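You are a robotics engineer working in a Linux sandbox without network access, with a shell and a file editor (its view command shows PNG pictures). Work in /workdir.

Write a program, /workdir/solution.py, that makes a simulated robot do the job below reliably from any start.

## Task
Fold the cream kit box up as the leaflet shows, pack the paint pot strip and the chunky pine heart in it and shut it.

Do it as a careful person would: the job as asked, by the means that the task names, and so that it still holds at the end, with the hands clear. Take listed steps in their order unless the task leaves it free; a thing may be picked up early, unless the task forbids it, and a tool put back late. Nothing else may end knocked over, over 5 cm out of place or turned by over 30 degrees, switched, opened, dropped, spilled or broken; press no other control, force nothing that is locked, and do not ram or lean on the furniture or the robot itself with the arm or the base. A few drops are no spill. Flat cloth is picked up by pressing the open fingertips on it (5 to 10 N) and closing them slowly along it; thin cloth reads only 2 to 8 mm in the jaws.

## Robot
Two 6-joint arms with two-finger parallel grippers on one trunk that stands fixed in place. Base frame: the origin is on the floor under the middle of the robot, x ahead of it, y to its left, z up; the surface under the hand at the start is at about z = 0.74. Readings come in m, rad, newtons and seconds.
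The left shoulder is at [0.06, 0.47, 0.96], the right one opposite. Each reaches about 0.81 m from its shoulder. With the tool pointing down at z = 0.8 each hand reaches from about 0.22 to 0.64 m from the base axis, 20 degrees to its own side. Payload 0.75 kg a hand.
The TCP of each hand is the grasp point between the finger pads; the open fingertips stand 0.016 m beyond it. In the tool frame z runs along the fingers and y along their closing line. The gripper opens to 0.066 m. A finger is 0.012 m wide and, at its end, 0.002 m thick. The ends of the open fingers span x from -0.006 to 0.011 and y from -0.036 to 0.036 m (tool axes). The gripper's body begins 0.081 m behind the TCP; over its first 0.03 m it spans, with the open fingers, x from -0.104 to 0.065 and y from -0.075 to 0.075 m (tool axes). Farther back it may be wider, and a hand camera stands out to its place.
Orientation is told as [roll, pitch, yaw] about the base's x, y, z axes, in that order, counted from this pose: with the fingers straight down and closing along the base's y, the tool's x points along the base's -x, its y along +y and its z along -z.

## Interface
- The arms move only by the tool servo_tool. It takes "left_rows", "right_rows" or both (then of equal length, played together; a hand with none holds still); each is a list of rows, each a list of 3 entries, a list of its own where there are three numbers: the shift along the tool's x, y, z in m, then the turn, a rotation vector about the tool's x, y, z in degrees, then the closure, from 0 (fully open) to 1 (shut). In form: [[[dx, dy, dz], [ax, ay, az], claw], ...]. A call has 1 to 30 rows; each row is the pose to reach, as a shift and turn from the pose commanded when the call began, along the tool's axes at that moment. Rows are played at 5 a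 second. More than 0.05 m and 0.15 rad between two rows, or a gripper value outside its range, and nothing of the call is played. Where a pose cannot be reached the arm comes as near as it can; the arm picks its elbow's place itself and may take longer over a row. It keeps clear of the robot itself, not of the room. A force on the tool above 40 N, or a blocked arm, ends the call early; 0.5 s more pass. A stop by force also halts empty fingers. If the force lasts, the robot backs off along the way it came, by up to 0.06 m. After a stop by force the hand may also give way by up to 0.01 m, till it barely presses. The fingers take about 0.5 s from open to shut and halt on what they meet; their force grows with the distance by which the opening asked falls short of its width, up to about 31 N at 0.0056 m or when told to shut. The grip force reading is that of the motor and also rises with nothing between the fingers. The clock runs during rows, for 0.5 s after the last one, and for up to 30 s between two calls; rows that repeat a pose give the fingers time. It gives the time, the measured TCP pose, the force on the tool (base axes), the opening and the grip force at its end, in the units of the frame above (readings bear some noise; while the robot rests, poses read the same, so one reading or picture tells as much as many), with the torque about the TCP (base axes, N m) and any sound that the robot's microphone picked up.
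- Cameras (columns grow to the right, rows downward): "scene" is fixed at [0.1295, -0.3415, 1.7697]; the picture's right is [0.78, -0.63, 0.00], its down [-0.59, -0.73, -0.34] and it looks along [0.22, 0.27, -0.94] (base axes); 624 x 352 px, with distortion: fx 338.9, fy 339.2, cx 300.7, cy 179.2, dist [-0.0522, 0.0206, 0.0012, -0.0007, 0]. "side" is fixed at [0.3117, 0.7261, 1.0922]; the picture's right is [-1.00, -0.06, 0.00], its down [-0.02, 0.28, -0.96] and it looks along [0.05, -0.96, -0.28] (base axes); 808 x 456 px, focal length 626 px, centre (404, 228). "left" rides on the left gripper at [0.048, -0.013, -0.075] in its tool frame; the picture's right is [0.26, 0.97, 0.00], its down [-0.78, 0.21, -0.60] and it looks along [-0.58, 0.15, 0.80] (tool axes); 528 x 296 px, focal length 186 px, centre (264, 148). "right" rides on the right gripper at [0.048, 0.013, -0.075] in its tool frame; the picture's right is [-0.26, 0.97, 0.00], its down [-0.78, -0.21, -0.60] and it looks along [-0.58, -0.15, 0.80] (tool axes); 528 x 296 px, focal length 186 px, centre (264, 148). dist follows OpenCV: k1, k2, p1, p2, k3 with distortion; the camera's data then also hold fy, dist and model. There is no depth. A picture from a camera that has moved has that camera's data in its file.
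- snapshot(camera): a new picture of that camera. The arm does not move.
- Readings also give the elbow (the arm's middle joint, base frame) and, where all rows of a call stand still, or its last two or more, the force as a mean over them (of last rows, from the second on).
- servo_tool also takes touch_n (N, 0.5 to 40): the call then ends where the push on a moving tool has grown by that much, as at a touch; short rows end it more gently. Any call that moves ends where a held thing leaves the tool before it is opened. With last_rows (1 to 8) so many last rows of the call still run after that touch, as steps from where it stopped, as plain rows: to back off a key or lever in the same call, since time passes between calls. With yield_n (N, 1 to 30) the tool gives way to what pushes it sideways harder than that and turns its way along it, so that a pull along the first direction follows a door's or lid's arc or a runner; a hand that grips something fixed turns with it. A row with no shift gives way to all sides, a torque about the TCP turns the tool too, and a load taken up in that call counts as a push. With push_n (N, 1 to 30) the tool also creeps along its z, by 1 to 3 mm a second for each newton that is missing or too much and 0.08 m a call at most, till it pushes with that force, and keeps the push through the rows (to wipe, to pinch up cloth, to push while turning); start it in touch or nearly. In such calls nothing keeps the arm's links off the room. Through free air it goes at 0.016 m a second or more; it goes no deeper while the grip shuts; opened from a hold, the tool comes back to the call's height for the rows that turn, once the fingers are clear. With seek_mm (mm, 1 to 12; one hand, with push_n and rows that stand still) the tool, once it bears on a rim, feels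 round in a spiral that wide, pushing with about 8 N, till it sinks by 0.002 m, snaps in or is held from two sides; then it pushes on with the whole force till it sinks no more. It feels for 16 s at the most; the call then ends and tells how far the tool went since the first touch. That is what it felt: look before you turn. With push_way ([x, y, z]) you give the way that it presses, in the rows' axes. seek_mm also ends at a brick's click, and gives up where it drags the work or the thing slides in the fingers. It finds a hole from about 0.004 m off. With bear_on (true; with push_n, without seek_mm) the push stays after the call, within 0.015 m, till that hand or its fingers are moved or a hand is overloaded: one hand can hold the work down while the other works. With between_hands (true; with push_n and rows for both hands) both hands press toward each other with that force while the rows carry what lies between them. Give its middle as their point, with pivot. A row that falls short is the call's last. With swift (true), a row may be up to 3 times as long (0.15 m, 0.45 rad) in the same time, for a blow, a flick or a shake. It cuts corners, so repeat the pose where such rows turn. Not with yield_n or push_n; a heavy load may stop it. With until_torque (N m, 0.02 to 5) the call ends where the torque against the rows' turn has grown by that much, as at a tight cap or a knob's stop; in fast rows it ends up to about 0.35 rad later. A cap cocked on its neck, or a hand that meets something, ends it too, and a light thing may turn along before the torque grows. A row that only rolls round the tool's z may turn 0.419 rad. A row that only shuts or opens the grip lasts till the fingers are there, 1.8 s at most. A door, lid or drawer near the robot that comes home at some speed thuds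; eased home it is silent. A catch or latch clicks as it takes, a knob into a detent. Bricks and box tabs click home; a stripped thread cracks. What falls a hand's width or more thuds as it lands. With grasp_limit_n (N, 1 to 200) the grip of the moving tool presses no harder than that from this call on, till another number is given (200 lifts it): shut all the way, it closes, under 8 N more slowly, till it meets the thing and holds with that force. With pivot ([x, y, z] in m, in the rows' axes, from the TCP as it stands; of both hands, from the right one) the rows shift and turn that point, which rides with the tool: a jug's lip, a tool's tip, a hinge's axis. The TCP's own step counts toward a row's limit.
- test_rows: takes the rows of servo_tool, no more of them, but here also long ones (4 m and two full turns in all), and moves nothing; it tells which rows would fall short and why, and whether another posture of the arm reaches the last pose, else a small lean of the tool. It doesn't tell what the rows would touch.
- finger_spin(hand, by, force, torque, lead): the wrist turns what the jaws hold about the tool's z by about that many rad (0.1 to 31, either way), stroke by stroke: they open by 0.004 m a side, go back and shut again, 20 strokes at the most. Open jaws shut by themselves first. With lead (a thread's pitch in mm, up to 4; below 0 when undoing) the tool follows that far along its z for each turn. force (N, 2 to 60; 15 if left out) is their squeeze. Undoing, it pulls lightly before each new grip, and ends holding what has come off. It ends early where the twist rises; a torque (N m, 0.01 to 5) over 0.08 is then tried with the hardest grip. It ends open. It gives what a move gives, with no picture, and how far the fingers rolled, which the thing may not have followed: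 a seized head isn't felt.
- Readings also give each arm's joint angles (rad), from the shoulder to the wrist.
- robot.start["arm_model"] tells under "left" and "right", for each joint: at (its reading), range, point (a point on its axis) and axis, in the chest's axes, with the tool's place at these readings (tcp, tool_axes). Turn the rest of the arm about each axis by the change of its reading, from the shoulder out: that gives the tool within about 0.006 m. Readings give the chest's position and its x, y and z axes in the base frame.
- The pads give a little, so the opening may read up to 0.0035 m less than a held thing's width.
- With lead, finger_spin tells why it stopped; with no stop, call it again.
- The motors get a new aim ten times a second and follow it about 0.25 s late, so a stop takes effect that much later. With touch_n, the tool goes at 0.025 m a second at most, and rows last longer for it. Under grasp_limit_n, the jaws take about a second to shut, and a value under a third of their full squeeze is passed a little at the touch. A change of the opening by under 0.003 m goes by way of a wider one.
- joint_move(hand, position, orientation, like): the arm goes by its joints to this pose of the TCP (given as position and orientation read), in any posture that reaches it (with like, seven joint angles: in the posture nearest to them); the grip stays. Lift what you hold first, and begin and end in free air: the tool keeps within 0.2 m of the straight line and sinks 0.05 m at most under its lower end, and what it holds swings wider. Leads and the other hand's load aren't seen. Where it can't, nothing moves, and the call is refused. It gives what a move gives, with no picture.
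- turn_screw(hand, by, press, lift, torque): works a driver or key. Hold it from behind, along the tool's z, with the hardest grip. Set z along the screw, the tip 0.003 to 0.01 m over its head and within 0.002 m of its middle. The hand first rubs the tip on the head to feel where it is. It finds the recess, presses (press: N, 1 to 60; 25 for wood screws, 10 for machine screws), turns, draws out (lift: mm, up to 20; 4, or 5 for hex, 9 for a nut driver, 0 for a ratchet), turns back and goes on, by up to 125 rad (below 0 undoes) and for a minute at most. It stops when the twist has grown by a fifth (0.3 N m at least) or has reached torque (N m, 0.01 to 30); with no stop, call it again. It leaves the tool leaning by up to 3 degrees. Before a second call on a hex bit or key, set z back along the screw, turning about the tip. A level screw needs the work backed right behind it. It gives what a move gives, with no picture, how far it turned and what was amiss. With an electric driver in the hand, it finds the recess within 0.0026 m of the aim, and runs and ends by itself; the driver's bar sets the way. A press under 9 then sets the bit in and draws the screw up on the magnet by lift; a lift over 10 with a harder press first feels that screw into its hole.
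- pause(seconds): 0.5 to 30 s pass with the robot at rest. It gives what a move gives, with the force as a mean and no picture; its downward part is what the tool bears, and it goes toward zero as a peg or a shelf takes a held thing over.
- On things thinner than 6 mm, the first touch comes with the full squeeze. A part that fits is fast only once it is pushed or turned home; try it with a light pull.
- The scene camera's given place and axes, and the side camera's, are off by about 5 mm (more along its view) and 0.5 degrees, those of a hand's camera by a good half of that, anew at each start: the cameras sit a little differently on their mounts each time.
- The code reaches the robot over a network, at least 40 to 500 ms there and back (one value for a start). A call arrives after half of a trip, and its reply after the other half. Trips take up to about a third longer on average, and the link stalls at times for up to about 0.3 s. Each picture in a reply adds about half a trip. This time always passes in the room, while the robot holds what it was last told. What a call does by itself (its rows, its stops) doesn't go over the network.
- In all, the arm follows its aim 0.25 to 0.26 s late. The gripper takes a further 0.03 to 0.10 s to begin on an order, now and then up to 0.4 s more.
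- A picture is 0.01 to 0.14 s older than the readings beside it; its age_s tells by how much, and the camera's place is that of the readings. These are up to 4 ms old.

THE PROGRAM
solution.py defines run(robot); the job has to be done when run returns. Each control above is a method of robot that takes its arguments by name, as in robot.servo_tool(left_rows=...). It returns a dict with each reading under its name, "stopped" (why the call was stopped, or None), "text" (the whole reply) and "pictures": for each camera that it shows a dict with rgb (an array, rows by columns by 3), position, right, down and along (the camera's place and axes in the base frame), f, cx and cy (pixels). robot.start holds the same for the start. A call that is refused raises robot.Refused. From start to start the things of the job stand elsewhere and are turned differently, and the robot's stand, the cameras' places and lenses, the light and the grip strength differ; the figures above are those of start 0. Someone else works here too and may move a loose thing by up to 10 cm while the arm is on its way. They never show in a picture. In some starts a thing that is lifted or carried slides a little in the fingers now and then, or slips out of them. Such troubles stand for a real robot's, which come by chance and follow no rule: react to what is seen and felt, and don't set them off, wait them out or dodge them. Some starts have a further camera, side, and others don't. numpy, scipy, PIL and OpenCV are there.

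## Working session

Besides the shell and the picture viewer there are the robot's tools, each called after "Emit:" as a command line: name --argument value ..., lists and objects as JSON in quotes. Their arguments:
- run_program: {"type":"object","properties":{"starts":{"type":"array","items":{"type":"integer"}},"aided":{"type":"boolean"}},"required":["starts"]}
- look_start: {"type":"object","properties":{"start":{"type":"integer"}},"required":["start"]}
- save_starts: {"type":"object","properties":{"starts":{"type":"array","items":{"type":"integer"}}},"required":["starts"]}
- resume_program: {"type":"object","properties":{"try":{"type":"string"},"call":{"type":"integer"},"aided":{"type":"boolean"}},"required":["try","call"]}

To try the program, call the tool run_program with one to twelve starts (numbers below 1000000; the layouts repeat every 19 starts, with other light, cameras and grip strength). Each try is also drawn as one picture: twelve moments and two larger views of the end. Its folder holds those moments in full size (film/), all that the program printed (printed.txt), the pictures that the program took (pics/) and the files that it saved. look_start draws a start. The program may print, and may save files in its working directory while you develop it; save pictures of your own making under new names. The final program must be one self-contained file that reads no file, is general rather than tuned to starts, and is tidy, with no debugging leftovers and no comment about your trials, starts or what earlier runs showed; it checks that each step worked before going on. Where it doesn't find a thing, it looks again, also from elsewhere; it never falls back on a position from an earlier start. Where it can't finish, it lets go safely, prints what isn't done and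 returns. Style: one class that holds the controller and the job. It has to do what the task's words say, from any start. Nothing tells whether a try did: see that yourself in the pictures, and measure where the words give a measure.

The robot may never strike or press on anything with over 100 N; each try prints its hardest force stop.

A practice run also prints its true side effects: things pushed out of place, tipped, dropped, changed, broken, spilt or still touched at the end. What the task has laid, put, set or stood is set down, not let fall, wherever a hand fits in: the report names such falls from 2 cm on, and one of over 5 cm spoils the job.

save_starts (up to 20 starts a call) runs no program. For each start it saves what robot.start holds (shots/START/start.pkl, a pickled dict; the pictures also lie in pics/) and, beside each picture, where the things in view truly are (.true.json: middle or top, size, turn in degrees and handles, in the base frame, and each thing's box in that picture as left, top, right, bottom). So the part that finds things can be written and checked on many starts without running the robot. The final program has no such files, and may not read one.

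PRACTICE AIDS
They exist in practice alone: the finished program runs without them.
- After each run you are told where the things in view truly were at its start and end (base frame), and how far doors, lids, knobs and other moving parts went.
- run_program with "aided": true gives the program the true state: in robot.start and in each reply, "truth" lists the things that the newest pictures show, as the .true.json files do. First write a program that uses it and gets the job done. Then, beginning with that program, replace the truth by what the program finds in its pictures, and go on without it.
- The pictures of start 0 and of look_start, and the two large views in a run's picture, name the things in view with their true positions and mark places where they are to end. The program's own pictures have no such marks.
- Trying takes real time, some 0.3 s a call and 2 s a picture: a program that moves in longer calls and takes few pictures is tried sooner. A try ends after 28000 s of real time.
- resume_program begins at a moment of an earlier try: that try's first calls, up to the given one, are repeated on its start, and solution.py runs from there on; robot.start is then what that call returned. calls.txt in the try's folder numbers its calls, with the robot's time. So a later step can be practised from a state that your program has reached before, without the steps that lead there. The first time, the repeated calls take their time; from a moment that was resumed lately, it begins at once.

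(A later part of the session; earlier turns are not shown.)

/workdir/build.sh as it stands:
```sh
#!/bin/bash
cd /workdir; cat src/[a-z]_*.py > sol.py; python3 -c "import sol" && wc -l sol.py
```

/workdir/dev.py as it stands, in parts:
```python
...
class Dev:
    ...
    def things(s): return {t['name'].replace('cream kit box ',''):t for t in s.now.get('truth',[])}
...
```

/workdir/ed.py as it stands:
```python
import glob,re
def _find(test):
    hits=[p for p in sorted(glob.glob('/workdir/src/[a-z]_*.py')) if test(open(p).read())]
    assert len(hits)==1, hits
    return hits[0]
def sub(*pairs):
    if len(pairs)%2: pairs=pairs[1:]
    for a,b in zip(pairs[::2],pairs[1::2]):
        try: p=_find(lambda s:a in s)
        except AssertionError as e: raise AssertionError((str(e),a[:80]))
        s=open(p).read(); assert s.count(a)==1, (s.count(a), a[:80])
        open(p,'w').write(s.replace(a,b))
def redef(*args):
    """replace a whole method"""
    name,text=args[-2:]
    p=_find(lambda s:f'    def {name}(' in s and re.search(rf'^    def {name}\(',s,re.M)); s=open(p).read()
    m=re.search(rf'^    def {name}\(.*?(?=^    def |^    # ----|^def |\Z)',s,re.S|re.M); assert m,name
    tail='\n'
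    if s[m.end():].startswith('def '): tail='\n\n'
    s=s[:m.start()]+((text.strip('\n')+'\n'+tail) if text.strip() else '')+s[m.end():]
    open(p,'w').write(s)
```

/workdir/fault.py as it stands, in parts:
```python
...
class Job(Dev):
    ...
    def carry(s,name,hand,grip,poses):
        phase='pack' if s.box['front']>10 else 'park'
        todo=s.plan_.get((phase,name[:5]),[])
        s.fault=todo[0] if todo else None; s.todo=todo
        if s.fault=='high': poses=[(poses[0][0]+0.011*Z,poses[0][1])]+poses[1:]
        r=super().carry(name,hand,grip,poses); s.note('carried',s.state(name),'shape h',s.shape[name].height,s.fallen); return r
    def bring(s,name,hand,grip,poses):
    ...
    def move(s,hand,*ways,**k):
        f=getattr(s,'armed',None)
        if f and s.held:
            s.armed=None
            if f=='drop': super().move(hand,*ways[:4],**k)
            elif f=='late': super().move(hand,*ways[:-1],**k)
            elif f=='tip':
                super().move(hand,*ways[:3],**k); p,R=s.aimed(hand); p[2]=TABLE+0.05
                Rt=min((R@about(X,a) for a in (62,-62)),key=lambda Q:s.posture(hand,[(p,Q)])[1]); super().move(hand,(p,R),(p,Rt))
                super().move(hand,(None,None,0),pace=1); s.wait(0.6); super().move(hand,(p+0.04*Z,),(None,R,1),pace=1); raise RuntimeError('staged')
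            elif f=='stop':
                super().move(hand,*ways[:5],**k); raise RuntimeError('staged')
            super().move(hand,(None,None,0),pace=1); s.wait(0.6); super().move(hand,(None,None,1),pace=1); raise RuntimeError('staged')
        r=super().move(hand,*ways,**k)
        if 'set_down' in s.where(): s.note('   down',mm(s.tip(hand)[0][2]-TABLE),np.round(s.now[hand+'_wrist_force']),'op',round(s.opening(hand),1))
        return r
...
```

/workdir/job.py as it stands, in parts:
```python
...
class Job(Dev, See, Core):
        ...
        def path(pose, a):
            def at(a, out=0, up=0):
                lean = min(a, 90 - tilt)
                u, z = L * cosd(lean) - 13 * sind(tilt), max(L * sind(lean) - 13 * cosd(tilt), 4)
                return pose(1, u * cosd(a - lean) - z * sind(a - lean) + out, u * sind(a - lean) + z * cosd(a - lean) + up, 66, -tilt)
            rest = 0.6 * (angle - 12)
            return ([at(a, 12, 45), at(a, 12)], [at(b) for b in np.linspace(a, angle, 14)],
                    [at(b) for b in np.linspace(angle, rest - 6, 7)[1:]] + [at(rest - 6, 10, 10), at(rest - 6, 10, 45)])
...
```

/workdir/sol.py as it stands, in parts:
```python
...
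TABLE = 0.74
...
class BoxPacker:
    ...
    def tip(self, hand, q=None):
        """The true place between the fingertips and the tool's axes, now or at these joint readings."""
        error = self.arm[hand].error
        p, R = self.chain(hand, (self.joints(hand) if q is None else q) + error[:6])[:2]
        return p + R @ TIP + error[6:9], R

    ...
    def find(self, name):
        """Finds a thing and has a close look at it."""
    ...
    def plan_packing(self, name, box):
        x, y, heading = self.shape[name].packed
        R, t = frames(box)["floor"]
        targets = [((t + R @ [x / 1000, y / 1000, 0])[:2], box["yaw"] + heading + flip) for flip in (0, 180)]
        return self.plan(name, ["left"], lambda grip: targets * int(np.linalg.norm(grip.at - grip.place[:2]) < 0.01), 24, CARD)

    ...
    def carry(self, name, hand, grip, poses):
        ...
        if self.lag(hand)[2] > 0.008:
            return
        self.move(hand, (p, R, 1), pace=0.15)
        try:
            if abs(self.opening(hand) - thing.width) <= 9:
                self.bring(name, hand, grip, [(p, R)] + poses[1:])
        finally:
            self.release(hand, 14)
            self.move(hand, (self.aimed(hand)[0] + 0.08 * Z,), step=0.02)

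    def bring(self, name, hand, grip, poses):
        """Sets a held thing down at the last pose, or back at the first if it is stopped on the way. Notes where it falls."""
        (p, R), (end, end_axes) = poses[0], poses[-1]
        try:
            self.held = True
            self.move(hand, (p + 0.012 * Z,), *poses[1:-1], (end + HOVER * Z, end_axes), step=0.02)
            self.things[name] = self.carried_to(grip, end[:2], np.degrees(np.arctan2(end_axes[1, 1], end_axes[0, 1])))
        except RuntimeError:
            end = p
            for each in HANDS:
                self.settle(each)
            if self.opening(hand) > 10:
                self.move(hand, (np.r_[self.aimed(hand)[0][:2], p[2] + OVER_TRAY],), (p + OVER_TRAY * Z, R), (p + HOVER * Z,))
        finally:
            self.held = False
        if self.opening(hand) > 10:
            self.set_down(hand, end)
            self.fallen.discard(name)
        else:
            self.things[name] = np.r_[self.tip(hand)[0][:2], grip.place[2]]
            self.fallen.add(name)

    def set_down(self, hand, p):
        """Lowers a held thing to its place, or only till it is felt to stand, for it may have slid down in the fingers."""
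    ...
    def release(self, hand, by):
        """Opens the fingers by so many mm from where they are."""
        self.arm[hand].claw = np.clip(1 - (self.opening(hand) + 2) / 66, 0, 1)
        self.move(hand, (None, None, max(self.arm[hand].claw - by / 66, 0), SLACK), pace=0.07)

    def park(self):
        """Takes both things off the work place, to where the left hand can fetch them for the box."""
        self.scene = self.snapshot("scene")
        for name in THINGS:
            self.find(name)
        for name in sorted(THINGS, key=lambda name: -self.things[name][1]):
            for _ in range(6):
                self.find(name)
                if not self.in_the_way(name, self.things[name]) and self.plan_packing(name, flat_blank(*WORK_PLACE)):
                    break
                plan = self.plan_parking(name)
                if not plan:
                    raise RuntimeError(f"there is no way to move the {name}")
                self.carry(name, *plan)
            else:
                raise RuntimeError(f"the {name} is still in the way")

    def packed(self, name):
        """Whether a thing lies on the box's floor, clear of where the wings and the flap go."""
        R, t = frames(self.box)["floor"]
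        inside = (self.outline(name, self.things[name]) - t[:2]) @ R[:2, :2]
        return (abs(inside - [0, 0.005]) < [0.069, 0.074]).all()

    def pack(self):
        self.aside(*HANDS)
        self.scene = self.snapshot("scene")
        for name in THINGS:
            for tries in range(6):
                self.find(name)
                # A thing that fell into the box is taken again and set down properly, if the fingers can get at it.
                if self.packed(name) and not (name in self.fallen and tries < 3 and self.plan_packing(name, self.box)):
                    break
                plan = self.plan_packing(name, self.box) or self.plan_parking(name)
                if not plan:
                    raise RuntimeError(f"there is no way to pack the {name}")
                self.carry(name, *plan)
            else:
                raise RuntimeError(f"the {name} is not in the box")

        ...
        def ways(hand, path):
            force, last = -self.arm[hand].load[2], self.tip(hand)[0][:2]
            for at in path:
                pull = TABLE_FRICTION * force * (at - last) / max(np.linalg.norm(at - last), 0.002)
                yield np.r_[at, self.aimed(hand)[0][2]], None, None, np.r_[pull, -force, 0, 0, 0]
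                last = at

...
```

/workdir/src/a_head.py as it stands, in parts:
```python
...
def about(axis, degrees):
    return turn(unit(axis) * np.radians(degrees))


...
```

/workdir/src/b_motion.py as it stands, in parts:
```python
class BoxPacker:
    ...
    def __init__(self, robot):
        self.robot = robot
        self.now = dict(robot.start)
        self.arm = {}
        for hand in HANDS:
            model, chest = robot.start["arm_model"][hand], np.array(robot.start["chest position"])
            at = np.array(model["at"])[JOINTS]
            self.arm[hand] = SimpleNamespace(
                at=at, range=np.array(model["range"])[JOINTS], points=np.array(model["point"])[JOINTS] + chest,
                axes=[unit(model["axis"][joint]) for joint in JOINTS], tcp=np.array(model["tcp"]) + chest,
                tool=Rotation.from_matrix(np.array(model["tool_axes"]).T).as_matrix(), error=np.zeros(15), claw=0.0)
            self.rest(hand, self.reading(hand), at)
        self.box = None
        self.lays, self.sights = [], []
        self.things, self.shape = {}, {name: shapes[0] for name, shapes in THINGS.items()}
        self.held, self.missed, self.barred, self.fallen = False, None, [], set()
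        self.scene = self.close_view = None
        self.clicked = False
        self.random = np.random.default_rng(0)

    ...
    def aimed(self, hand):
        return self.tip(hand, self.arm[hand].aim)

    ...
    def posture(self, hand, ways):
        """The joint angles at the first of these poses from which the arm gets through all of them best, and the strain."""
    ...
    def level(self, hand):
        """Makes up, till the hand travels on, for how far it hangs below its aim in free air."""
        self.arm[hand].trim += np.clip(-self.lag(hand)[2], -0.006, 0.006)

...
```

Emit:
run_program --starts '[313,319,321,324,345,329,355]' --aided true

```text
start 313: the program ran to its end; ended at 1281 s after 647 calls; force stops 0; side effects: none; picture: runs/116_start313/film.png
truly, at the start (base frame, m): cream kit box middle [0.316, -0.032, 0.741], turned 169.0 degrees; paint pot strip middle [0.411, 0.261, 0.752], turned -72.0 degrees; cream kit box inside top [0.316, -0.034, 0.742], turned 169.0 degrees; chunky pine heart middle [0.313, 0.252, 0.75], turned 165.0 degrees; cream kit box left side middle [0.417, -0.051, 0.741], turned to -0.0 degrees (shut 90.0, open 0.0); cream kit box front wall middle [0.336, 0.073, 0.741], turned to -0.0 degrees (shut 90.0, open 0.0); cream kit box back wall middle [0.296, -0.137, 0.741], turned to -0.0 degrees (shut 90.0, open 0.0); cream kit box left front ear middle [0.437, 0.054, 0.741], turned to -0.0 degrees (shut 90.0, open 0.0); cream kit box left back ear middle [0.397, -0.156, 0.741], turned to 0.0 degrees (shut 90.0, open 0.0); cream kit box inner wall middle [0.347, 0.13, 0.741], turned to 0.0 degrees (shut 90.0, open 0.0); cream kit box right side middle [0.215, -0.013, 0.741], turned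 to -0.0 degrees (shut 90.0, open 0.0); cream kit box wall top middle [0.341, 0.102, 0.741], turned to -0.0 degrees (shut 90.0, open 0.0); blue sock middle [0.549, 0.345, 0.744], its own corners (two of the hem, then the upper outer ends) [[0.408, 0.382, 0.745], [0.541, 0.279, 0.745], [0.701, 0.352, 0.746], [0.674, 0.402, 0.747]], the middle of its top edge [0.521, 0.35, 0.741], 100% lying open; cream kit box right front ear middle [0.235, 0.092, 0.741], turned to -0.0 degrees (shut 90.0, open 0.0); cream kit box right back ear middle [0.196, -0.118, 0.741], turned to 0.0 degrees (shut 90.0, open 0.0); cream kit box lid middle [0.277, -0.238, 0.741], turned to 0.0 degrees (shut 90.0, open 0.0)
truly, at the end (base frame, m): cream kit box middle [0.352, -0.019, 0.741], turned 177.0 degrees; paint pot strip middle [0.346, -0.047, 0.754], turned 178.0 degrees; cream kit box inside top [0.352, -0.021, 0.742], turned 177.0 degrees; chunky pine heart middle [0.358, 0.007, 0.752], turned 43.0 degrees; blue sock middle [0.549, 0.44, 0.744], its own corners (two of the hem, then the upper outer ends) [[0.408, 0.477, 0.745], [0.541, 0.374, 0.745], [0.701, 0.447, 0.746], [0.674, 0.497, 0.747]], the middle of its top edge [0.521, 0.445, 0.741], 100% lying open; blue sock middle [0.549, 0.345, 0.744], its own corners (two of the hem, then the upper outer ends) [[0.408, 0.382, 0.745], [0.541, 0.279, 0.745], [0.701, 0.352, 0.746], [0.674, 0.402, 0.747]], the middle of its top edge [0.521, 0.35, 0.741], 100% lying open; cream kit box back wall middle [0.348, -0.101, 0.768], turned to 87.7 degrees (shut 90.0, open 0.0); cream kit box right back ear middle [0.301, -0.095, 0.767], turned to 89.5 degrees (shut 90.0, open 0.0); cream kit box left back ear middle [0.396, -0.099, 0.768], turned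 to 89.5 degrees (shut 90.0, open 0.0); tea towel middle [0.557, -0.6, 0.761], its own corners [[0.67, -0.511, 0.754], [0.667, -0.597, 0.75], [0.461, -0.693, 0.741], [0.588, -0.559, 0.786]], 21% lying open; cream kit box wall top middle [0.356, 0.059, 0.794], turned to 92.8 degrees (shut 90.0, open 0.0); cream kit box right front ear middle [0.309, 0.061, 0.767], turned to 89.6 degrees (shut 90.0, open 0.0); cream kit box front wall middle [0.356, 0.062, 0.768], turned to 89.5 degrees (shut 90.0, open 0.0); kit box leaflet middle [0.659, -0.244, 0.873], turned -84.0 degrees; cream kit box inner wall middle [0.355, 0.056, 0.768], turned to 86.5 degrees (shut 90.0, open 0.0); cream kit box lid flap middle [0.355, 0.052, 0.769], turned to 86.5 degrees (shut 90.0, open 0.0)
truly, parts that move: cream kit box left side turns from 90 (shut) to 0 (open) degrees: -0 at the start, -0 to 150.6 on the way, 89.6 at the end; cream kit box front wall turns from 90 (shut) to 0 (open) degrees: -0 at the start, -0.9 to 90.5 on the way, 89.5 at the end; cream kit box back wall turns from 90 (shut) to 0 (open) degrees: -0 at the start, -5.6 to 87.8 on the way, 87.7 at the end; cream kit box left front ear turns from 90 (shut) to 0 (open) degrees: -0 at the start, -37.8 to 160.1 on the way, 89.6 at the end; cream kit box left back ear turns from 90 (shut) to 0 (open) degrees: 0 at the start, -37.7 to 162.9 on the way, 89.5 at the end; cream kit box inner wall turns from 90 (shut) to 0 (open) degrees: 0 at the start, -0.2 to 147.2 on the way, 86.5 at the end; cream kit box right side turns from 90 (shut) to 0 (open) degrees: -0 at the start, -0 to 151.4 on the way, 90 at the end; cream kit box wall top turns from 90 (shut) to 0 (open) degrees: -0 at the start, -0.8 to 95.4 on the way, 92.8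 at the end

start 319: the program ran to its end; ended at 1393 s after 669 calls; force stops 0; side effects: none; picture: runs/116_start319/film.png
truly, at the start (base frame, m): cream kit box middle [0.281, -0.241, 0.741], turned -171.0 degrees; paint pot strip middle [0.313, 0.148, 0.752], turned 0.0 degrees; cream kit box inside top [0.282, -0.242, 0.742], turned -171.0 degrees; chunky pine heart middle [0.329, 0.07, 0.75], turned -41.0 degrees; cream kit box inner wall middle [0.256, -0.078, 0.741], turned to -0.0 degrees (shut 90.0, open 0.0); cream kit box left front ear middle [0.366, -0.119, 0.741], turned to -0.0 degrees (shut 90.0, open 0.0); cream kit box wall top middle [0.26, -0.107, 0.741], turned to -0.0 degrees (shut 90.0, open 0.0); cream kit box left back ear middle [0.399, -0.33, 0.741], turned to 0.0 degrees (shut 90.0, open 0.0); cream kit box left side middle [0.383, -0.225, 0.741], turned to -0.0 degrees (shut 90.0, open 0.0); cream kit box front wall middle [0.265, -0.135, 0.741], turned to -0.0 degrees (shut 90.0, open 0.0); cream kit box back wall middle [0.298, -0.347, 0.741], turned to -0.0 degrees (shut 90.0, open 0.0); kit box leaflet middle [0.62, -0.227, 0.873], turned -89.0 degrees; cream kit box left lid wing middle [0.406, -0.437, 0.741], turned to 0.0 degrees (shut 90.0, open 0.0); cream kit box lid middle [0.314, -0.448, 0.741], turned to 0.0 degrees (shut 90.0, open 0.0); blue sock middle [0.549, 0.245, 0.744], its own corners (two of the hem, then the upper outer ends) [[0.408, 0.282, 0.745], [0.541, 0.179, 0.745], [0.701, 0.252, 0.746], [0.674, 0.302, 0.747]], the middle of its top edge [0.521, 0.25, 0.741], 100% lying open; cream kit box right back ear middle [0.197, -0.362, 0.741], turned to 0.0 degrees (shut 90.0,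 open 0.0)
truly, at the end (base frame, m): cream kit box middle [0.344, -0.028, 0.741], turned 180.0 degrees; paint pot strip middle [0.339, -0.057, 0.754], turned 0.0 degrees; cream kit box inside top [0.344, -0.03, 0.742], turned 180.0 degrees; chunky pine heart middle [0.334, -0.004, 0.752], turned -134.0 degrees; blue sock middle [0.549, 0.34, 0.744], its own corners (two of the hem, then the upper outer ends) [[0.408, 0.377, 0.745], [0.541, 0.274, 0.745], [0.701, 0.347, 0.746], [0.674, 0.397, 0.747]], the middle of its top edge [0.521, 0.345, 0.741], 100% lying open; cream kit box back wall middle [0.344, -0.11, 0.768], turned to 87.7 degrees (shut 90.0, open 0.0); cream kit box left back ear middle [0.392, -0.106, 0.768], turned to 89.5 degrees (shut 90.0, open 0.0); blue sock middle [0.549, 0.245, 0.744], its own corners (two of the hem, then the upper outer ends) [[0.408, 0.282, 0.745], [0.541, 0.179, 0.745], [0.701, 0.252, 0.746], [0.674, 0.302, 0.747]], the middle of its top edge [0.521, 0.25, 0.741], 100% lying open; cream kit box wall top middle [0.344, 0.05, 0.794], turned to 93.1 degrees (shut 90.0, open 0.0); kit box leaflet middle [0.62, -0.227, 0.873], turned -89.0 degrees; cream kit box front wall middle [0.344, 0.053, 0.768], turned to 89.5 degrees (shut 90.0, open 0.0); cream kit box inner wall middle [0.344, 0.046, 0.768], turned to 86.1 degrees (shut 90.0, open 0.0); cream kit box lid flap middle [0.344, 0.043, 0.769], turned to 86.6 degrees (shut 90.0, open 0.0); cream kit box left front ear middle [0.391, 0.05, 0.768], turned to 89.6 degrees (shut 90.0, open 0.0); cream kit box lid middle [0.344, -0.035, 0.793], turned to 93.2 degrees (shut 90.0, open 0.0); cream kit box right side middle [0.268, -0.028, 0.768], turned to 91.0 degrees (shut 90.0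, open 0.0)
truly, parts that move: cream kit box inner wall turns from 90 (shut) to 0 (open) degrees: -0 at the start, -0.2 to 134.3 on the way, 86.1 at the end; cream kit box left front ear turns from 90 (shut) to 0 (open) degrees: -0 at the start, -26.1 to 160.7 on the way, 89.6 at the end; cream kit box wall top turns from 90 (shut) to 0 (open) degrees: -0 at the start, -0 to 95.7 on the way, 93.1 at the end; cream kit box left back ear turns from 90 (shut) to 0 (open) degrees: 0 at the start, -26.5 to 163.3 on the way, 89.5 at the end; cream kit box left side turns from 90 (shut) to 0 (open) degrees: -0 at the start, -0 to 149.5 on the way, 89.6 at the end; cream kit box front wall turns from 90 (shut) to 0 (open) degrees: -0 at the start, -1.2 to 90.5 on the way, 89.5 at the end; cream kit box back wall turns from 90 (shut) to 0 (open) degrees: -0 at the start, -2.2 to 87.7 on the way, 87.7 at the end; cream kit box left lid wing turns from 90 (shut) to 0 (open) degrees: 0 at the start, 0 to 156.6 on the way, 89.9 at the end

start 321: the program ran to its end; ended at 1446 s after 730 calls; force stops 1, the hardest at 40 N; side effects: kit heart was dropped, not set down; chunky pine heart was let fall 6 cm into its place; picture: runs/116_start321/film.png
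truly, at the start (base frame, m): cream kit box middle [0.37, -0.332, 0.741], turned -166.0 degrees; paint pot strip middle [0.339, 0.101, 0.752], turned -161.0 degrees; cream kit box inside top [0.37, -0.334, 0.742], turned -166.0 degrees; chunky pine heart middle [0.369, 0.026, 0.75], turned 178.0 degrees; cream kit box inner wall middle [0.331, -0.172, 0.741], turned to -0.0 degrees (shut 90.0, open 0.0); cream kit box wall top middle [0.337, -0.2, 0.741], turned to -0.0 degrees (shut 90.0, open 0.0); cream kit box front wall middle [0.344, -0.228, 0.741], turned to -0.0 degrees (shut 90.0, open 0.0); cream kit box right front ear middle [0.245, -0.253, 0.741], turned to -0.0 degrees (shut 90.0, open 0.0); cream kit box left front ear middle [0.444, -0.204, 0.741], turned to -0.0 degrees (shut 90.0, open 0.0); cream kit box back wall middle [0.395, -0.436, 0.741], turned to -0.0 degrees (shut 90.0, open 0.0); cream kit box left back ear middle [0.494, -0.411, 0.741], turned to 0.0 degrees (shut 90.0, open 0.0); cream kit box left side middle [0.469, -0.308, 0.741], turned to -0.0 degrees (shut 90.0, open 0.0); cream kit box lid middle [0.419, -0.536, 0.741], turned to 0.0 degrees (shut 90.0, open 0.0); cream kit box left lid wing middle [0.51, -0.517, 0.741], turned to 0.0 degrees (shut 90.0, open 0.0); cream kit box right back ear middle [0.295, -0.46, 0.741], turned to 0.0 degrees (shut 90.0, open 0.0); cream kit box right side middle [0.27, -0.357, 0.741], turned to -0.0 degrees (shut 90.0, open 0.0)
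truly, at the end (base frame, m): cream kit box middle [0.353, -0.028, 0.741], turned 179.0 degrees; paint pot strip middle [0.347, -0.054, 0.754], turned 179.0 degrees; cream kit box inside top [0.353, -0.03, 0.742], turned 179.0 degrees; chunky pine heart middle [0.361, -0.006, 0.752], turned 134.0 degrees; cream kit box back wall middle [0.351, -0.11, 0.768], turned to 87.9 degrees (shut 90.0, open 0.0); cream kit box right back ear middle [0.303, -0.105, 0.768], turned to 89.5 degrees (shut 90.0, open 0.0); cream kit box left back ear middle [0.399, -0.107, 0.768], turned to 89.8 degrees (shut 90.0, open 0.0); cream kit box wall top middle [0.355, 0.05, 0.794], turned to 87.2 degrees (shut 90.0, open 0.0); blue sock middle [0.599, 0.29, 0.744], its own corners (two of the hem, then the upper outer ends) [[0.458, 0.327, 0.745], [0.591, 0.224, 0.745], [0.751, 0.297, 0.746], [0.724, 0.347, 0.747]], the middle of its top edge [0.571, 0.295, 0.741], 100% lying open; cream kit box front wall middle [0.355, 0.053, 0.768], turned to 89.5 degrees (shut 90.0, open 0.0); cream kit box lid middle [0.353, -0.034, 0.792], turned to 93.2 degrees (shut 90.0, open 0.0); cream kit box inner wall middle [0.355, 0.046, 0.768], turned to 92.0 degrees (shut 90.0, open 0.0); cream kit box lid flap middle [0.355, 0.043, 0.769], turned to 86.7 degrees (shut 90.0, open 0.0); cream kit box left front ear middle [0.402, 0.048, 0.768], turned to 89.6 degrees (shut 90.0, open 0.0); cream kit box right lid wing middle [0.28, -0.029, 0.772], turned to 89.9 degrees (shut 90.0, open 0.0); cream kit box right side middle [0.276, -0.026, 0.768], turned to 89.4 degrees (shut 90.0, open 0.0)
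truly, parts that move: cream kit box inner wall turns from 90 (shut) to 0 (open) degrees: -0 at the start, -0 to 140.9 on the way, 92 at the end; cream kit box wall top turns from 90 (shut) to 0 (open) degrees: -0 at the start, -0.8 to 89.5 on the way, 87.2 at the end; cream kit box front wall turns from 90 (shut) to 0 (open) degrees: -0 at the start, -0.2 to 90.5 on the way, 89.5 at the end; cream kit box right front ear turns from 90 (shut) to 0 (open) degrees: -0 at the start, -37.1 to 163 on the way, 89.6 at the end; cream kit box left front ear turns from 90 (shut) to 0 (open) degrees: -0 at the start, -25.1 to 160.7 on the way, 89.6 at the end; cream kit box back wall turns from 90 (shut) to 0 (open) degrees: -0 at the start, -5.7 to 88 on the way, 87.9 at the end; cream kit box left back ear turns from 90 (shut) to 0 (open) degrees: 0 at the start, -25.4 to 162.9 on the way, 89.8 at the end; cream kit box left side turns from 90 (shut) to 0 (open) degrees: -0 at the start, -0 to 148.6 on the way, 89.4 at the end

start 324: the program ran to its end; ended at 1332 s after 721 calls; force stops 0; side effects: none; picture: runs/116_start324/film.png
truly, at the start (base frame, m): cream kit box middle [0.461, -0.173, 0.741], turned 147.0 degrees; paint pot strip middle [0.435, 0.224, 0.752], turned -66.0 degrees; cream kit box inside top [0.46, -0.175, 0.742], turned 147.0 degrees; chunky pine heart middle [0.452, 0.081, 0.75], turned -28.0 degrees; cream kit box back wall middle [0.403, -0.263, 0.741], turned to -0.0 degrees (shut 90.0, open 0.0); cream kit box right back ear middle [0.318, -0.207, 0.741], turned to 0.0 degrees (shut 90.0, open 0.0); cream kit box right side middle [0.375, -0.118, 0.741], turned to -0.0 degrees (shut 90.0, open 0.0); cream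 kit box left back ear middle [0.49, -0.318, 0.741], turned to 0.0 degrees (shut 90.0, open 0.0); cream kit box left side middle [0.547, -0.229, 0.741], turned to -0.0 degrees (shut 90.0, open 0.0); cream kit box lid middle [0.348, -0.35, 0.741], turned to 0.0 degrees (shut 90.0, open 0.0); cream kit box front wall middle [0.519, -0.083, 0.741], turned to -0.0 degrees (shut 90.0, open 0.0); cream kit box right lid wing middle [0.268, -0.302, 0.741], turned to 0.0 degrees (shut 90.0, open 0.0); cream kit box left lid wing middle [0.424, -0.403, 0.741], turned to 0.0 degrees (shut 90.0, open 0.0); cream kit box right front ear middle [0.433, -0.028, 0.741], turned to -0.0 degrees (shut 90.0, open 0.0); cream kit box wall top middle [0.535, -0.059, 0.741], turned to -0.0 degrees (shut 90.0, open 0.0); cream kit box left front ear middle [0.605, -0.139, 0.741], turned to -0.0 degrees (shut 90.0, open 0.0)
truly, at the end (base frame, m): cream kit box middle [0.34, -0.027, 0.741], turned 179.0 degrees; paint pot strip middle [0.337, -0.055, 0.754], turned -180.0 degrees; cream kit box inside top [0.34, -0.028, 0.742], turned 179.0 degrees; chunky pine heart middle [0.333, -0.005, 0.752], turned -133.0 degrees; cream kit box back wall middle [0.339, -0.108, 0.768], turned to 87.7 degrees (shut 90.0, open 0.0); cream kit box right back ear middle [0.291, -0.104, 0.768], turned to 89.5 degrees (shut 90.0, open 0.0); cream kit box left back ear middle [0.386, -0.106, 0.768], turned to 89.5 degrees (shut 90.0, open 0.0); cream kit box wall top middle [0.342, 0.051, 0.794], turned to 92.7 degrees (shut 90.0, open 0.0); cream kit box right front ear middle [0.295, 0.052, 0.768], turned to 89.6 degrees (shut 90.0, open 0.0); cream kit box front wall middle [0.342, 0.054, 0.768], turned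 to 89.5 degrees (shut 90.0, open 0.0); cream kit box inner wall middle [0.342, 0.048, 0.768], turned to 86.5 degrees (shut 90.0, open 0.0); cream kit box lid flap middle [0.342, 0.044, 0.767], turned to 85.9 degrees (shut 90.0, open 0.0); cream kit box left front ear middle [0.389, 0.05, 0.768], turned to 89.6 degrees (shut 90.0, open 0.0); cream kit box lid middle [0.34, -0.033, 0.792], turned to 93.9 degrees (shut 90.0, open 0.0); blue sock middle [0.649, 0.39, 0.744], its own corners (two of the hem, then the upper outer ends) [[0.508, 0.427, 0.745], [0.641, 0.324, 0.745], [0.801, 0.397, 0.746], [0.774, 0.447, 0.747]], the middle of its top edge [0.621, 0.395, 0.741], 100% lying open; cream kit box right lid wing middle [0.268, -0.029, 0.771], turned to 90.0 degrees (shut 90.0, open 0.0)
truly, parts that move: cream kit box back wall turns from 90 (shut) to 0 (open) degrees: -0 at the start, -3.8 to 87.7 on the way, 87.7 at the end; cream kit box right back ear turns from 90 (shut) to 0 (open) degrees: 0 at the start, -35.3 to 161.9 on the way, 89.5 at the end; cream kit box right side turns from 90 (shut) to 0 (open) degrees: -0 at the start, -0 to 150.1 on the way, 89.6 at the end; cream kit box left back ear turns from 90 (shut) to 0 (open) degrees: 0 at the start, -27.5 to 163.3 on the way, 89.5 at the end; cream kit box left side turns from 90 (shut) to 0 (open) degrees: -0 at the start, -0 to 149.9 on the way, 89.6 at the end; cream kit box lid turns from 90 (shut) to 0 (open) degrees: 0 at the start, -0.8 to 104.6 on the way, 93.9 at the end; cream kit box front wall turns from 90 (shut) to 0 (open) degrees: -0 at the start, -0.2 to 90.5 on the way, 89.5 at the end; cream kit box right lid wing turns from 90 (shut) to 0 (open) degrees: 0 at the start, 0 to 155.8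 on the way, 90 at the end

start 345: the program ran to its end; ended at 1559 s after 763 calls; force stops 0; side effects: kit paints was dropped, not set down; paint pot strip was let fall 6 cm into its place; picture: runs/116_start345/film.png
truly, at the start (base frame, m): cream kit box middle [0.311, -0.225, 0.741], turned 156.0 degrees; paint pot strip middle [0.315, 0.099, 0.752], turned -149.0 degrees; cream kit box inside top [0.31, -0.227, 0.742], turned 156.0 degrees; chunky pine heart middle [0.576, -0.069, 0.75], turned -84.0 degrees; cream kit box left back ear middle [0.361, -0.364, 0.741], turned to 0.0 degrees (shut 90.0, open 0.0); cream kit box left side middle [0.404, -0.267, 0.741], turned to -0.0 degrees (shut 90.0, open 0.0); kit box leaflet middle [0.643, -0.439, 0.873], turned -72.0 degrees; cream kit box left lid wing middle [0.309, -0.458, 0.741], turned to 0.0 degrees (shut 90.0, open 0.0); cream kit box back wall middle [0.267, -0.323, 0.741], turned to -0.0 degrees (shut 90.0, open 0.0); cream kit box left front ear middle [0.448, -0.169, 0.741], turned to -0.0 degrees (shut 90.0, open 0.0); cream kit box lid middle [0.226, -0.417, 0.741], turned to 0.0 degrees (shut 90.0, open 0.0); cream kit box front wall middle [0.354, -0.127, 0.741], turned to -0.0 degrees (shut 90.0, open 0.0); cream kit box right back ear middle [0.174, -0.281, 0.741], turned to 0.0 degrees (shut 90.0, open 0.0); cream kit box wall top middle [0.366, -0.101, 0.741], turned to -0.0 degrees (shut 90.0, open 0.0); cream kit box right side middle [0.217, -0.184, 0.741], turned to -0.0 degrees (shut 90.0, open 0.0); cream kit box lid flap middle [0.186, -0.507, 0.741], turned to 0.0 degrees (shut 90.0, open 0.0)
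truly, at the end (base frame, m): cream kit box middle [0.348, -0.019, 0.741], turned 176.0 degrees; paint pot strip middle [0.347, -0.051, 0.754], turned -3.0 degrees; cream kit box inside top [0.348, -0.02, 0.742], turned 176.0 degrees; chunky pine heart middle [0.339, -0.004, 0.752], turned -138.0 degrees; kit box leaflet middle [0.644, -0.439, 0.873], turned -73.0 degrees; cream kit box left back ear middle [0.39, -0.1, 0.768], turned to 89.5 degrees (shut 90.0, open 0.0); blue sock middle [0.549, 0.24, 0.744], its own corners (two of the hem, then the upper outer ends) [[0.408, 0.277, 0.745], [0.541, 0.174, 0.745], [0.701, 0.247, 0.746], [0.674, 0.297, 0.747]], the middle of its top edge [0.521, 0.245, 0.741], 100% lying open; cream kit box wall top middle [0.353, 0.059, 0.794], turned to 92.9 degrees (shut 90.0, open 0.0); cream kit box front wall middle [0.353, 0.062, 0.768], turned to 89.5 degrees (shut 90.0, open 0.0); cream kit box inner wall middle [0.353, 0.056, 0.768], turned to 86.4 degrees (shut 90.0, open 0.0); cream kit box lid flap middle [0.352, 0.052, 0.769], turned to 86.4 degrees (shut 90.0, open 0.0); cream kit box left front ear middle [0.4, 0.056, 0.768], turned to 89.6 degrees (shut 90.0, open 0.0); cream kit box lid middle [0.347, -0.025, 0.792], turned to 93.4 degrees (shut 90.0, open 0.0); blue sock middle [0.549, 0.145, 0.743], its own corners (two of the hem, then the upper outer ends) [[0.408, 0.183, 0.745], [0.542, 0.079, 0.745], [0.701, 0.152, 0.745], [0.674, 0.202, 0.747]], the middle of its top edge [0.521, 0.15, 0.741], 100% lying open
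truly, parts that move: cream kit box left back ear turns from 90 (shut) to 0 (open) degrees: 0 at the start, -30.5 to 163.7 on the way, 89.5 at the end; cream kit box left side turns from 90 (shut) to 0 (open) degrees: -0 at the start, -0 to 149 on the way, 89.6 at the end; cream kit box left lid wing turns from 90 (shut) to 0 (open) degrees: 0 at the start, 0 to 156.7 on the way, 90.8 at the end; cream kit box back wall turns from 90 (shut) to 0 (open) degrees: -0 at the start, -2 to 87.7 on the way, 87.7 at the end; cream kit box left front ear turns from 90 (shut) to 0 (open) degrees: -0 at the start, -30.6 to 160.4 on the way, 89.6 at the end; cream kit box lid turns from 90 (shut) to 0 (open) degrees: 0 at the start, -0.4 to 103.8 on the way, 93.4 at the end; cream kit box front wall turns from 90 (shut) to 0 (open) degrees: -0 at the start, -0.2 to 90.5 on the way, 89.5 at the end; cream kit box right back ear turns from 90 (shut) to 0 (open) degrees: 0 at the start, -25.3 to 162.3 on the way, 89.5 at the end

start 329: the program ran to its end; ended at 1525 s after 871 calls; force stops 0; side effects: none; picture: runs/116_start329/film.png
truly, at the start (base frame, m): cream kit box middle [0.414, -0.297, 0.741], turned 161.0 degrees; paint pot strip middle [0.465, 0.059, 0.752], turned -176.0 degrees; cream kit box inside top [0.414, -0.298, 0.742], turned 161.0 degrees; chunky pine heart middle [0.332, 0.068, 0.75], turned 47.0 degrees; cream kit box right side middle [0.317, -0.264, 0.741], turned to -0.0 degrees (shut 90.0, open 0.0); cream kit box right back ear middle [0.283, -0.365, 0.741], turned to 0.0 degrees (shut 90.0, open 0.0); cream kit box back wall middle [0.38, -0.398, 0.741], turned to -0.0 degrees (shut 90.0, open 0.0); cream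 kit box right front ear middle [0.351, -0.163, 0.741], turned to -0.0 degrees (shut 90.0, open 0.0); cream kit box front wall middle [0.448, -0.195, 0.741], turned to -0.0 degrees (shut 90.0, open 0.0); cream kit box wall top middle [0.457, -0.167, 0.741], turned to -0.0 degrees (shut 90.0, open 0.0); cream kit box left side middle [0.511, -0.329, 0.741], turned to -0.0 degrees (shut 90.0, open 0.0); cream kit box inner wall middle [0.466, -0.14, 0.741], turned to -0.0 degrees (shut 90.0, open 0.0); cream kit box left back ear middle [0.477, -0.43, 0.741], turned to 0.0 degrees (shut 90.0, open 0.0); cream kit box left front ear middle [0.545, -0.228, 0.741], turned to -0.0 degrees (shut 90.0, open 0.0); cream kit box lid middle [0.347, -0.495, 0.741], turned to 0.0 degrees (shut 90.0, open 0.0); cream kit box right lid wing middle [0.258, -0.469, 0.741], turned to 0.0 degrees (shut 90.0, open 0.0)
truly, at the end (base frame, m): cream kit box middle [0.352, -0.024, 0.741], turned 175.0 degrees; paint pot strip middle [0.349, -0.056, 0.754], turned -5.0 degrees; cream kit box inside top [0.352, -0.026, 0.742], turned 175.0 degrees; chunky pine heart middle [0.344, 0.001, 0.752], turned -136.0 degrees; cream kit box back wall middle [0.345, -0.106, 0.768], turned to 87.7 degrees (shut 90.0, open 0.0); cream kit box right back ear middle [0.298, -0.098, 0.767], turned to 89.5 degrees (shut 90.0, open 0.0); cream kit box left back ear middle [0.393, -0.106, 0.768], turned to 89.5 degrees (shut 90.0, open 0.0); cream kit box wall top middle [0.359, 0.053, 0.794], turned to 93.2 degrees (shut 90.0, open 0.0); blue sock middle [0.599, 0.29, 0.744], its own corners (two of the hem, then the upper outer ends) [[0.458, 0.327, 0.745], [0.591, 0.224, 0.745], [0.751, 0.297, 0.746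], [0.724, 0.347, 0.747]], the middle of its top edge [0.571, 0.295, 0.741], 100% lying open; cream kit box right front ear middle [0.312, 0.057, 0.767], turned to 89.6 degrees (shut 90.0, open 0.0); cream kit box front wall middle [0.359, 0.056, 0.768], turned to 89.5 degrees (shut 90.0, open 0.0); cream kit box inner wall middle [0.358, 0.05, 0.768], turned to 86.0 degrees (shut 90.0, open 0.0); cream kit box lid flap middle [0.358, 0.046, 0.767], turned to 85.8 degrees (shut 90.0, open 0.0); cream kit box left front ear middle [0.406, 0.049, 0.768], turned to 89.6 degrees (shut 90.0, open 0.0); cream kit box lid middle [0.351, -0.031, 0.791], turned to 94.0 degrees (shut 90.0, open 0.0); blue sock middle [0.599, 0.195, 0.744], its own corners (two of the hem, then the upper outer ends) [[0.458, 0.232, 0.745], [0.591, 0.129, 0.745], [0.751, 0.202, 0.746], [0.724, 0.252, 0.747]], the middle of its top edge [0.571, 0.2, 0.741], 100% lying open
truly, parts that move: cream kit box right side turns from 90 (shut) to 0 (open) degrees: -0 at the start, -0 to 153.8 on the way, 91.1 at the end; cream kit box right back ear turns from 90 (shut) to 0 (open) degrees: 0 at the start, -50.9 to 161.2 on the way, 89.5 at the end; cream kit box back wall turns from 90 (shut) to 0 (open) degrees: -0 at the start, -6.7 to 88 on the way, 87.7 at the end; cream kit box right front ear turns from 90 (shut) to 0 (open) degrees: -0 at the start, -50.9 to 162.6 on the way, 89.6 at the end; cream kit box front wall turns from 90 (shut) to 0 (open) degrees: -0 at the start, -0.3 to 90.5 on the way, 89.5 at the end; cream kit box wall top turns from 90 (shut) to 0 (open) degrees: -0 at the start, -0.8 to 95.7 on the way, 93.2 at the end; cream kit box left side turns from 90 (shut) to 0 (open)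 degrees: -0 at the start, -0 to 143.2 on the way, 89.6 at the end; cream kit box inner wall turns from 90 (shut) to 0 (open) degrees: -0 at the start, -0.1 to 145.9 on the way, 86 at the end

start 355: the program ran to its end; ended at 1342 s after 686 calls; force stops 0; side effects: none; picture: runs/116_start355/film.png
truly, at the start (base frame, m): cream kit box middle [0.297, -0.171, 0.741], turned -164.0 degrees; paint pot strip middle [0.331, 0.137, 0.752], turned -127.0 degrees; cream kit box inside top [0.297, -0.172, 0.742], turned -164.0 degrees; chunky pine heart middle [0.49, 0.01, 0.75], turned -56.0 degrees; cream kit box left back ear middle [0.424, -0.246, 0.741], turned to 0.0 degrees (shut 90.0, open 0.0); cream kit box left side middle [0.396, -0.143, 0.741], turned to -0.0 degrees (shut 90.0, open 0.0); cream kit box back wall middle [0.326, -0.274, 0.741], turned to -0.0 degrees (shut 90.0, open 0.0); kit box leaflet middle [0.584, -0.302, 0.873], turned -88.0 degrees; cream kit box left lid wing middle [0.443, -0.351, 0.741], turned to 0.0 degrees (shut 90.0, open 0.0); cream kit box lid middle [0.353, -0.373, 0.741], turned to 0.0 degrees (shut 90.0, open 0.0); cream kit box left front ear middle [0.367, -0.04, 0.741], turned to -0.0 degrees (shut 90.0, open 0.0); cream kit box right back ear middle [0.227, -0.301, 0.741], turned to 0.0 degrees (shut 90.0, open 0.0); cream kit box front wall middle [0.268, -0.068, 0.741], turned to -0.0 degrees (shut 90.0, open 0.0); cream kit box right side middle [0.198, -0.198, 0.741], turned to -0.0 degrees (shut 90.0, open 0.0); cream kit box wall top middle [0.261, -0.04, 0.741], turned to -0.0 degrees (shut 90.0, open 0.0); cream kit box right lid wing middle [0.265, -0.401, 0.741], turned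 to 0.0 degrees (shut 90.0, open 0.0)
truly, at the end (base frame, m): cream kit box middle [0.347, -0.025, 0.741], turned 177.0 degrees; paint pot strip middle [0.345, -0.055, 0.754], turned 175.0 degrees; cream kit box inside top [0.347, -0.027, 0.742], turned 177.0 degrees; chunky pine heart middle [0.352, -0.001, 0.752], turned 42.0 degrees; kit box leaflet middle [0.585, -0.302, 0.873], turned -88.0 degrees; blue sock middle [0.549, 0.34, 0.744], its own corners (two of the hem, then the upper outer ends) [[0.408, 0.377, 0.745], [0.541, 0.274, 0.745], [0.701, 0.347, 0.746], [0.674, 0.397, 0.747]], the middle of its top edge [0.521, 0.345, 0.741], 100% lying open; cream kit box back wall middle [0.343, -0.107, 0.768], turned to 87.7 degrees (shut 90.0, open 0.0); blue sock middle [0.549, 0.245, 0.744], its own corners (two of the hem, then the upper outer ends) [[0.408, 0.282, 0.745], [0.541, 0.179, 0.745], [0.701, 0.252, 0.746], [0.674, 0.302, 0.747]], the middle of its top edge [0.521, 0.25, 0.741], 100% lying open; cream kit box left back ear middle [0.391, -0.106, 0.768], turned to 89.5 degrees (shut 90.0, open 0.0); cream kit box wall top middle [0.352, 0.053, 0.794], turned to 92.9 degrees (shut 90.0, open 0.0); cream kit box front wall middle [0.352, 0.056, 0.768], turned to 89.5 degrees (shut 90.0, open 0.0); cream kit box inner wall middle [0.352, 0.049, 0.768], turned to 86.3 degrees (shut 90.0, open 0.0); cream kit box lid flap middle [0.351, 0.046, 0.769], turned to 86.6 degrees (shut 90.0, open 0.0); cream kit box left front ear middle [0.399, 0.05, 0.768], turned to 89.6 degrees (shut 90.0, open 0.0); cream kit box lid middle [0.347, -0.031, 0.792], turned to 93.3 degrees (shut 90.0, open 0.0); cream kit box right lid wing middle [0.275, -0.024, 0.772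], turned to 90.8 degrees (shut 90.0, open 0.0)
truly, parts that move: cream kit box left back ear turns from 90 (shut) to 0 (open) degrees: 0 at the start, -28.1 to 165 on the way, 89.5 at the end; cream kit box left side turns from 90 (shut) to 0 (open) degrees: -0 at the start, -0 to 148.8 on the way, 89.6 at the end; cream kit box back wall turns from 90 (shut) to 0 (open) degrees: -0 at the start, -5.4 to 87.8 on the way, 87.7 at the end; cream kit box left lid wing turns from 90 (shut) to 0 (open) degrees: 0 at the start, 0 to 157 on the way, 90.3 at the end; cream kit box lid turns from 90 (shut) to 0 (open) degrees: 0 at the start, -0.3 to 104.8 on the way, 93.3 at the end; cream kit box left front ear turns from 90 (shut) to 0 (open) degrees: -0 at the start, -28.1 to 160.1 on the way, 89.6 at the end; cream kit box right back ear turns from 90 (shut) to 0 (open) degrees: 0 at the start, -47.2 to 161.9 on the way, 89.5 at the end; cream kit box front wall turns from 90 (shut) to 0 (open) degrees: -0 at the start, -0.2 to 90.5 on the way, 89.5 at the end
```

```bash
cd /workdir; for d in runs/116_*; do echo "#### $d"; grep "PLAN\|bring\|carried\|FAILED\|TROUBLE\|CRASH\|REFUSED" $d/log.txt | sed 's/array(//g; s/np.float64//g' | cut -c1-200; done 2>&1 | head -120
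```

```text
#### runs/116_start313
[0 0] PLAN {}
[49 96] bring None op 22.0
[59 110] carried [([288., 364., 752.]), -88.0, 0)] shape h 24 set()
[73 134] bring None op 48.8
[83 150] carried [([357., 288., 750.]), 45.0, 0)] shape h 20 set()
[579 1155] bring None op 21.3
[589 1172] carried [([346., -44., 754.]), 180.0, 0)] shape h 24 set()
[599 1193] bring None op 48.7
[609 1209] carried [([357.,   9., 752.]), 45.0, 0)] shape h 20 set()
#### runs/116_start319
[0 0] PLAN {('park', 'paint'): ['tip'], ('pack', 'pine '): ['high']}
[50 105] bring tip op 22.1
[59 123] carried [([309., 183., 752.]), 5.0, 0)] shape h 24 {'paint pot strip'}
[72 154] bring None op 22.1
[82 170] carried [([286., 320., 752.]), 88.0, 0)] shape h 24 set()
[97 203] bring None op 48.7
[107 221] carried [([365., 325., 750.]), 89.0, 0)] shape h 20 set()
[594 1250] bring None op 21.2
[604 1268] carried [([337., -54., 754.]), -1.0, 0)] shape h 24 set()
[612 1286] carried [([345., 393., 750.]), 89.0, 0)] shape h 20 set()
[622 1302] bring high op 48.5
[631 1319] carried [([333.,  -2., 752.]), -134.0, 0)] shape h 20 set()
#### runs/116_start321
[0 0] PLAN {('park', 'paint'): ['tip'], ('pack', 'pine '): ['late']}
[50 102] bring tip op 21.7
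[63 119] carried [([337., 102., 752.]), -163.0, 0)] shape h 24 set()
[73 139] carried [([370., 150., 752.]), -163.0, 0)] shape h 24 set()
[88 171] bring None op 20.9
[98 187] carried [([287., 321., 752.]), -90.0, 0)] shape h 24 set()
[112 212] bring None op 48.6
[122 227] carried [([371., 326., 750.]), 91.0, 0)] shape h 20 set()
[540 1067] TROUBLE the arm was stopped: stopped in row 2 (right hand): the force on the tool passed its limit fold_front>lock_front>release:1028
[540 1067] FAILED the arm was stopped: stopped in row 2 (right hand): the force on the tool passed @ ['move:31', 'move:463', 'play:96', 'play:441'] Rs=90 Ls=89 Rf=90 Lf=90 Rb=90 Lb=91 front=90 ridge=8
[646 1290] bring None op 21.0
[656 1307] carried [([349., -51., 754.]), 180.0, 0)] shape h 24 set()
[666 1329] bring late op 48.6
[674 1344] carried [([358.,   0., 752.]), 134.0, 0)] shape h 20 {'pine heart'}
[682 1359] bring None op 48.6
[692 1373] carried [([361.,  -3., 752.]), 135.0, 0)] shape h 20 set()
#### runs/116_start324
[0 0] PLAN {('pack', 'paint'): ['tip'], ('pack', 'pine '): ['drop']}
[49 88] bring None op 21.7
[59 101] carried [([281., 319., 752.]), -89.0, 0)] shape h 24 set()
[74 133] bring None op 48.8
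[84 148] carried [([361., 331., 750.]), 89.0, 0)] shape h 20 set()
[620 1163] bring tip op 20.9
[629 1179] carried [([288., 268., 752.]), -115.0, 0)] shape h 24 {'paint pot strip'}
[637 1196] bring None op 21.2
[647 1211] carried [([338., -48., 754.]), -179.0, 0)] shape h 24 set()
[657 1225] bring drop op 48.8
[665 1236] carried [([350., 223., 750.]), 135.0, 0)] shape h 20 {'pine heart'}
[673 1250] bring None op 48.4
[683 1265] carried [([332.,   1., 752.]), -132.0, 0)] shape h 20 set()
#### runs/116_start329
[0 0] PLAN {('pack', 'paint'): ['high'], ('pack', 'pine '): ['tip']}
[49 84] bring None op 48.7
[59 98] carried [([294., 326., 750.]), 89.0, 0)] shape h 20 set()
[73 120] bring None op 20.5
[83 134] carried [([370., 318., 752.]), 89.0, 0)] shape h 24 set()
[287 485] FAILED the left side doesn't come up @ ['fold_sides:1275', 'bend:1256', 'lift:1251'] Ls=17 box=331,-36,175
[652 1131] FAILED the inner wall's tabs didn't click @ ['fold_front:1406'] Rs=91 Ls=86 Rf=90 Lf=87 Rb=90 Lb=90 front=52 ridge=38 inner=76 box=353,-21,177
[786 1384] bring high op 20.9
[796 1399] carried [([351., -53., 754.]), -4.0, 0)] shape h 24 set()
[806 1417] bring tip op 48.8
[815 1433] carried [([310., 285., 750.]), 101.0, 0)] shape h 20 {'pine heart'}
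[823 1443] bring None op 48.8
[833 1459] carried [([345.,   3., 752.]), -136.0, 0)] shape h 20 set()
#### runs/116_start345
[0 0] PLAN {('pack', 'paint'): ['late'], ('pack', 'pine '): ['stop']}
[48 99] carried [([264., 135., 752.]), -145.0, 0)] shape h 24 set()
[63 133] bring None op 21.5
[74 152] carried [([282., 322., 752.]), 0.0, 0)] shape h 24 set()
[89 182] bring None op 48.6
[99 200] carried [([282., 148., 750.]), -89.0, 0)] shape h 20 set()
[112 228] bring None op 48.7
[122 242] carried [([343., 253., 750.]), -90.0, 0)] shape h 20 set()
[647 1337] bring late op 21.9
[654 1354] FAILED a pose is out of the left arm's reach @ ['carry:992', 'move:31', 'move:463', 'route:344'] Rs=90 Ls=90 Lf=90 Rb=90 Lb=92 front=90 ridge=94 inner=86 back=12 lid=37 Rw=91 Lw=92 box=348,
[674 1392] bring None op 21.7
[684 1407] carried [([348., -46., 754.]), -2.0, 0)] shape h 24 set()
[694 1430] bring stop op 48.8
[707 1448] carried [([342., 257., 750.]), -89.0, 0)] shape h 20 set()
[715 1467] bring None op 48.7
[725 1484] carried [([339.,   0., 752.]), -137.0, 0)] shape h 20 set()
#### runs/116_start355
[0 0] PLAN {('pack', 'paint'): ['drop', 'stop'], ('pack', 'pine '): []}
[48 92] carried [([311., 200., 752.]), -123.0, 0)] shape h 24 set()
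[65 130] bring None op 21.4
[75 143] carried [([289., 320., 752.]), -93.0, 0)] shape h 24 set()
[90 176] bring None op 48.6
[101 195] carried [([369., 328., 750.]), 90.0, 0)] shape h 20 set()
[581 1154] bring drop op 20.8
[589 1166] carried [([309., 196., 752.]), -124.0, 0)] shape h 24 {'paint pot strip'}
[597 1181] bring stop op 21.7
[610 1200] carried [([309., 197., 752.]), -125.0, 0)] shape h 24 set()
[618 1215] bring None op 21.3
[628 1232] carried [([346., -49., 754.]), 175.0, 0)] shape h 24 set()
[638 1255] bring None op 48.6
[648 1272] carried [([354.,   5., 752.]), 42.0, 0)] shape h 20 set()
```

```bash
cd /workdir && cat > /tmp/e1.py <<'E'
import sys; sys.path.insert(0,'/workdir')
from ed import *
sub("""            self.set_down(hand, end)
            self.fallen.discard(name)
        else:
            self.things[name] = np.r_[self.tip(hand)[0][:2], grip.place[2]]
            self.fallen.add(name)
""","""            self.set_down(hand, end)
        else:
            self.things[name] = np.r_[self.tip(hand)[0][:2], grip.place[2]]
""")
sub("""            for tries in range(6):
                self.find(name)
                # A thing that fell into the box is taken again and set down properly, if the fingers can get at it.
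                if self.packed(name) and not (name in self.fallen and tries < 3 and self.plan_packing(name, self.box)):
                    break
""","""            for _ in range(6):
                self.find(name)
                if self.packed(name):
                    break
""")
sub("self.held, self.missed, self.barred, self.fallen = False, None, [], set()","self.held, self.missed, self.barred = False, None, []")
sub("self.move(hand, (self.aimed(hand)[0] + 0.08 * Z,), step=0.02)\n\n    def bring","self.move(hand, (np.r_[self.aimed(hand)[0][:2], p[2] + 0.08],), step=0.02)\n\n    def bring")
E
python3 /tmp/e1.py && ./build.sh && python3 - <<'E'
t=open('/workdir/fault.py').read()
t=t.replace(",s.fallen)",")")
a=t.index("                super().move(hand,*ways[:3],**k); p,R"); b=t.index("            elif f=='stop'")
t=t[:a]+"""                super().move(hand,*ways[:-1],**k); p,R=s.aimed(hand); p[2]=TABLE+0.04
                Rt=min((R@about(X,a) for a in (54,-54)),key=lambda Q:s.posture(hand,[(p,Q)])[1]); super().move(hand,(p,R),(p,Rt)); s.level(hand)
                super().move(hand,(p-0.022*Z,),step=0.008); s.release(hand,6); super().move(hand,(p-0.022*Z-0.05*Rt[:,2],),step=0.008)
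                super().move(hand,(p+0.03*Z-0.05*Rt[:,2],),(p+0.03*Z,R,1),pace=1); raise RuntimeError('staged')
"""+t[b:]
t=t[:t.index('PLANS={')]+"PLANS={316:{('park','paint'):['tip']}}\nJob.until='park'\n"
open('/workdir/fault.py','w').write(t)
E
cp fault.py solution.py; python3 -c "import fault"
```

```text
1636 sol.py
```

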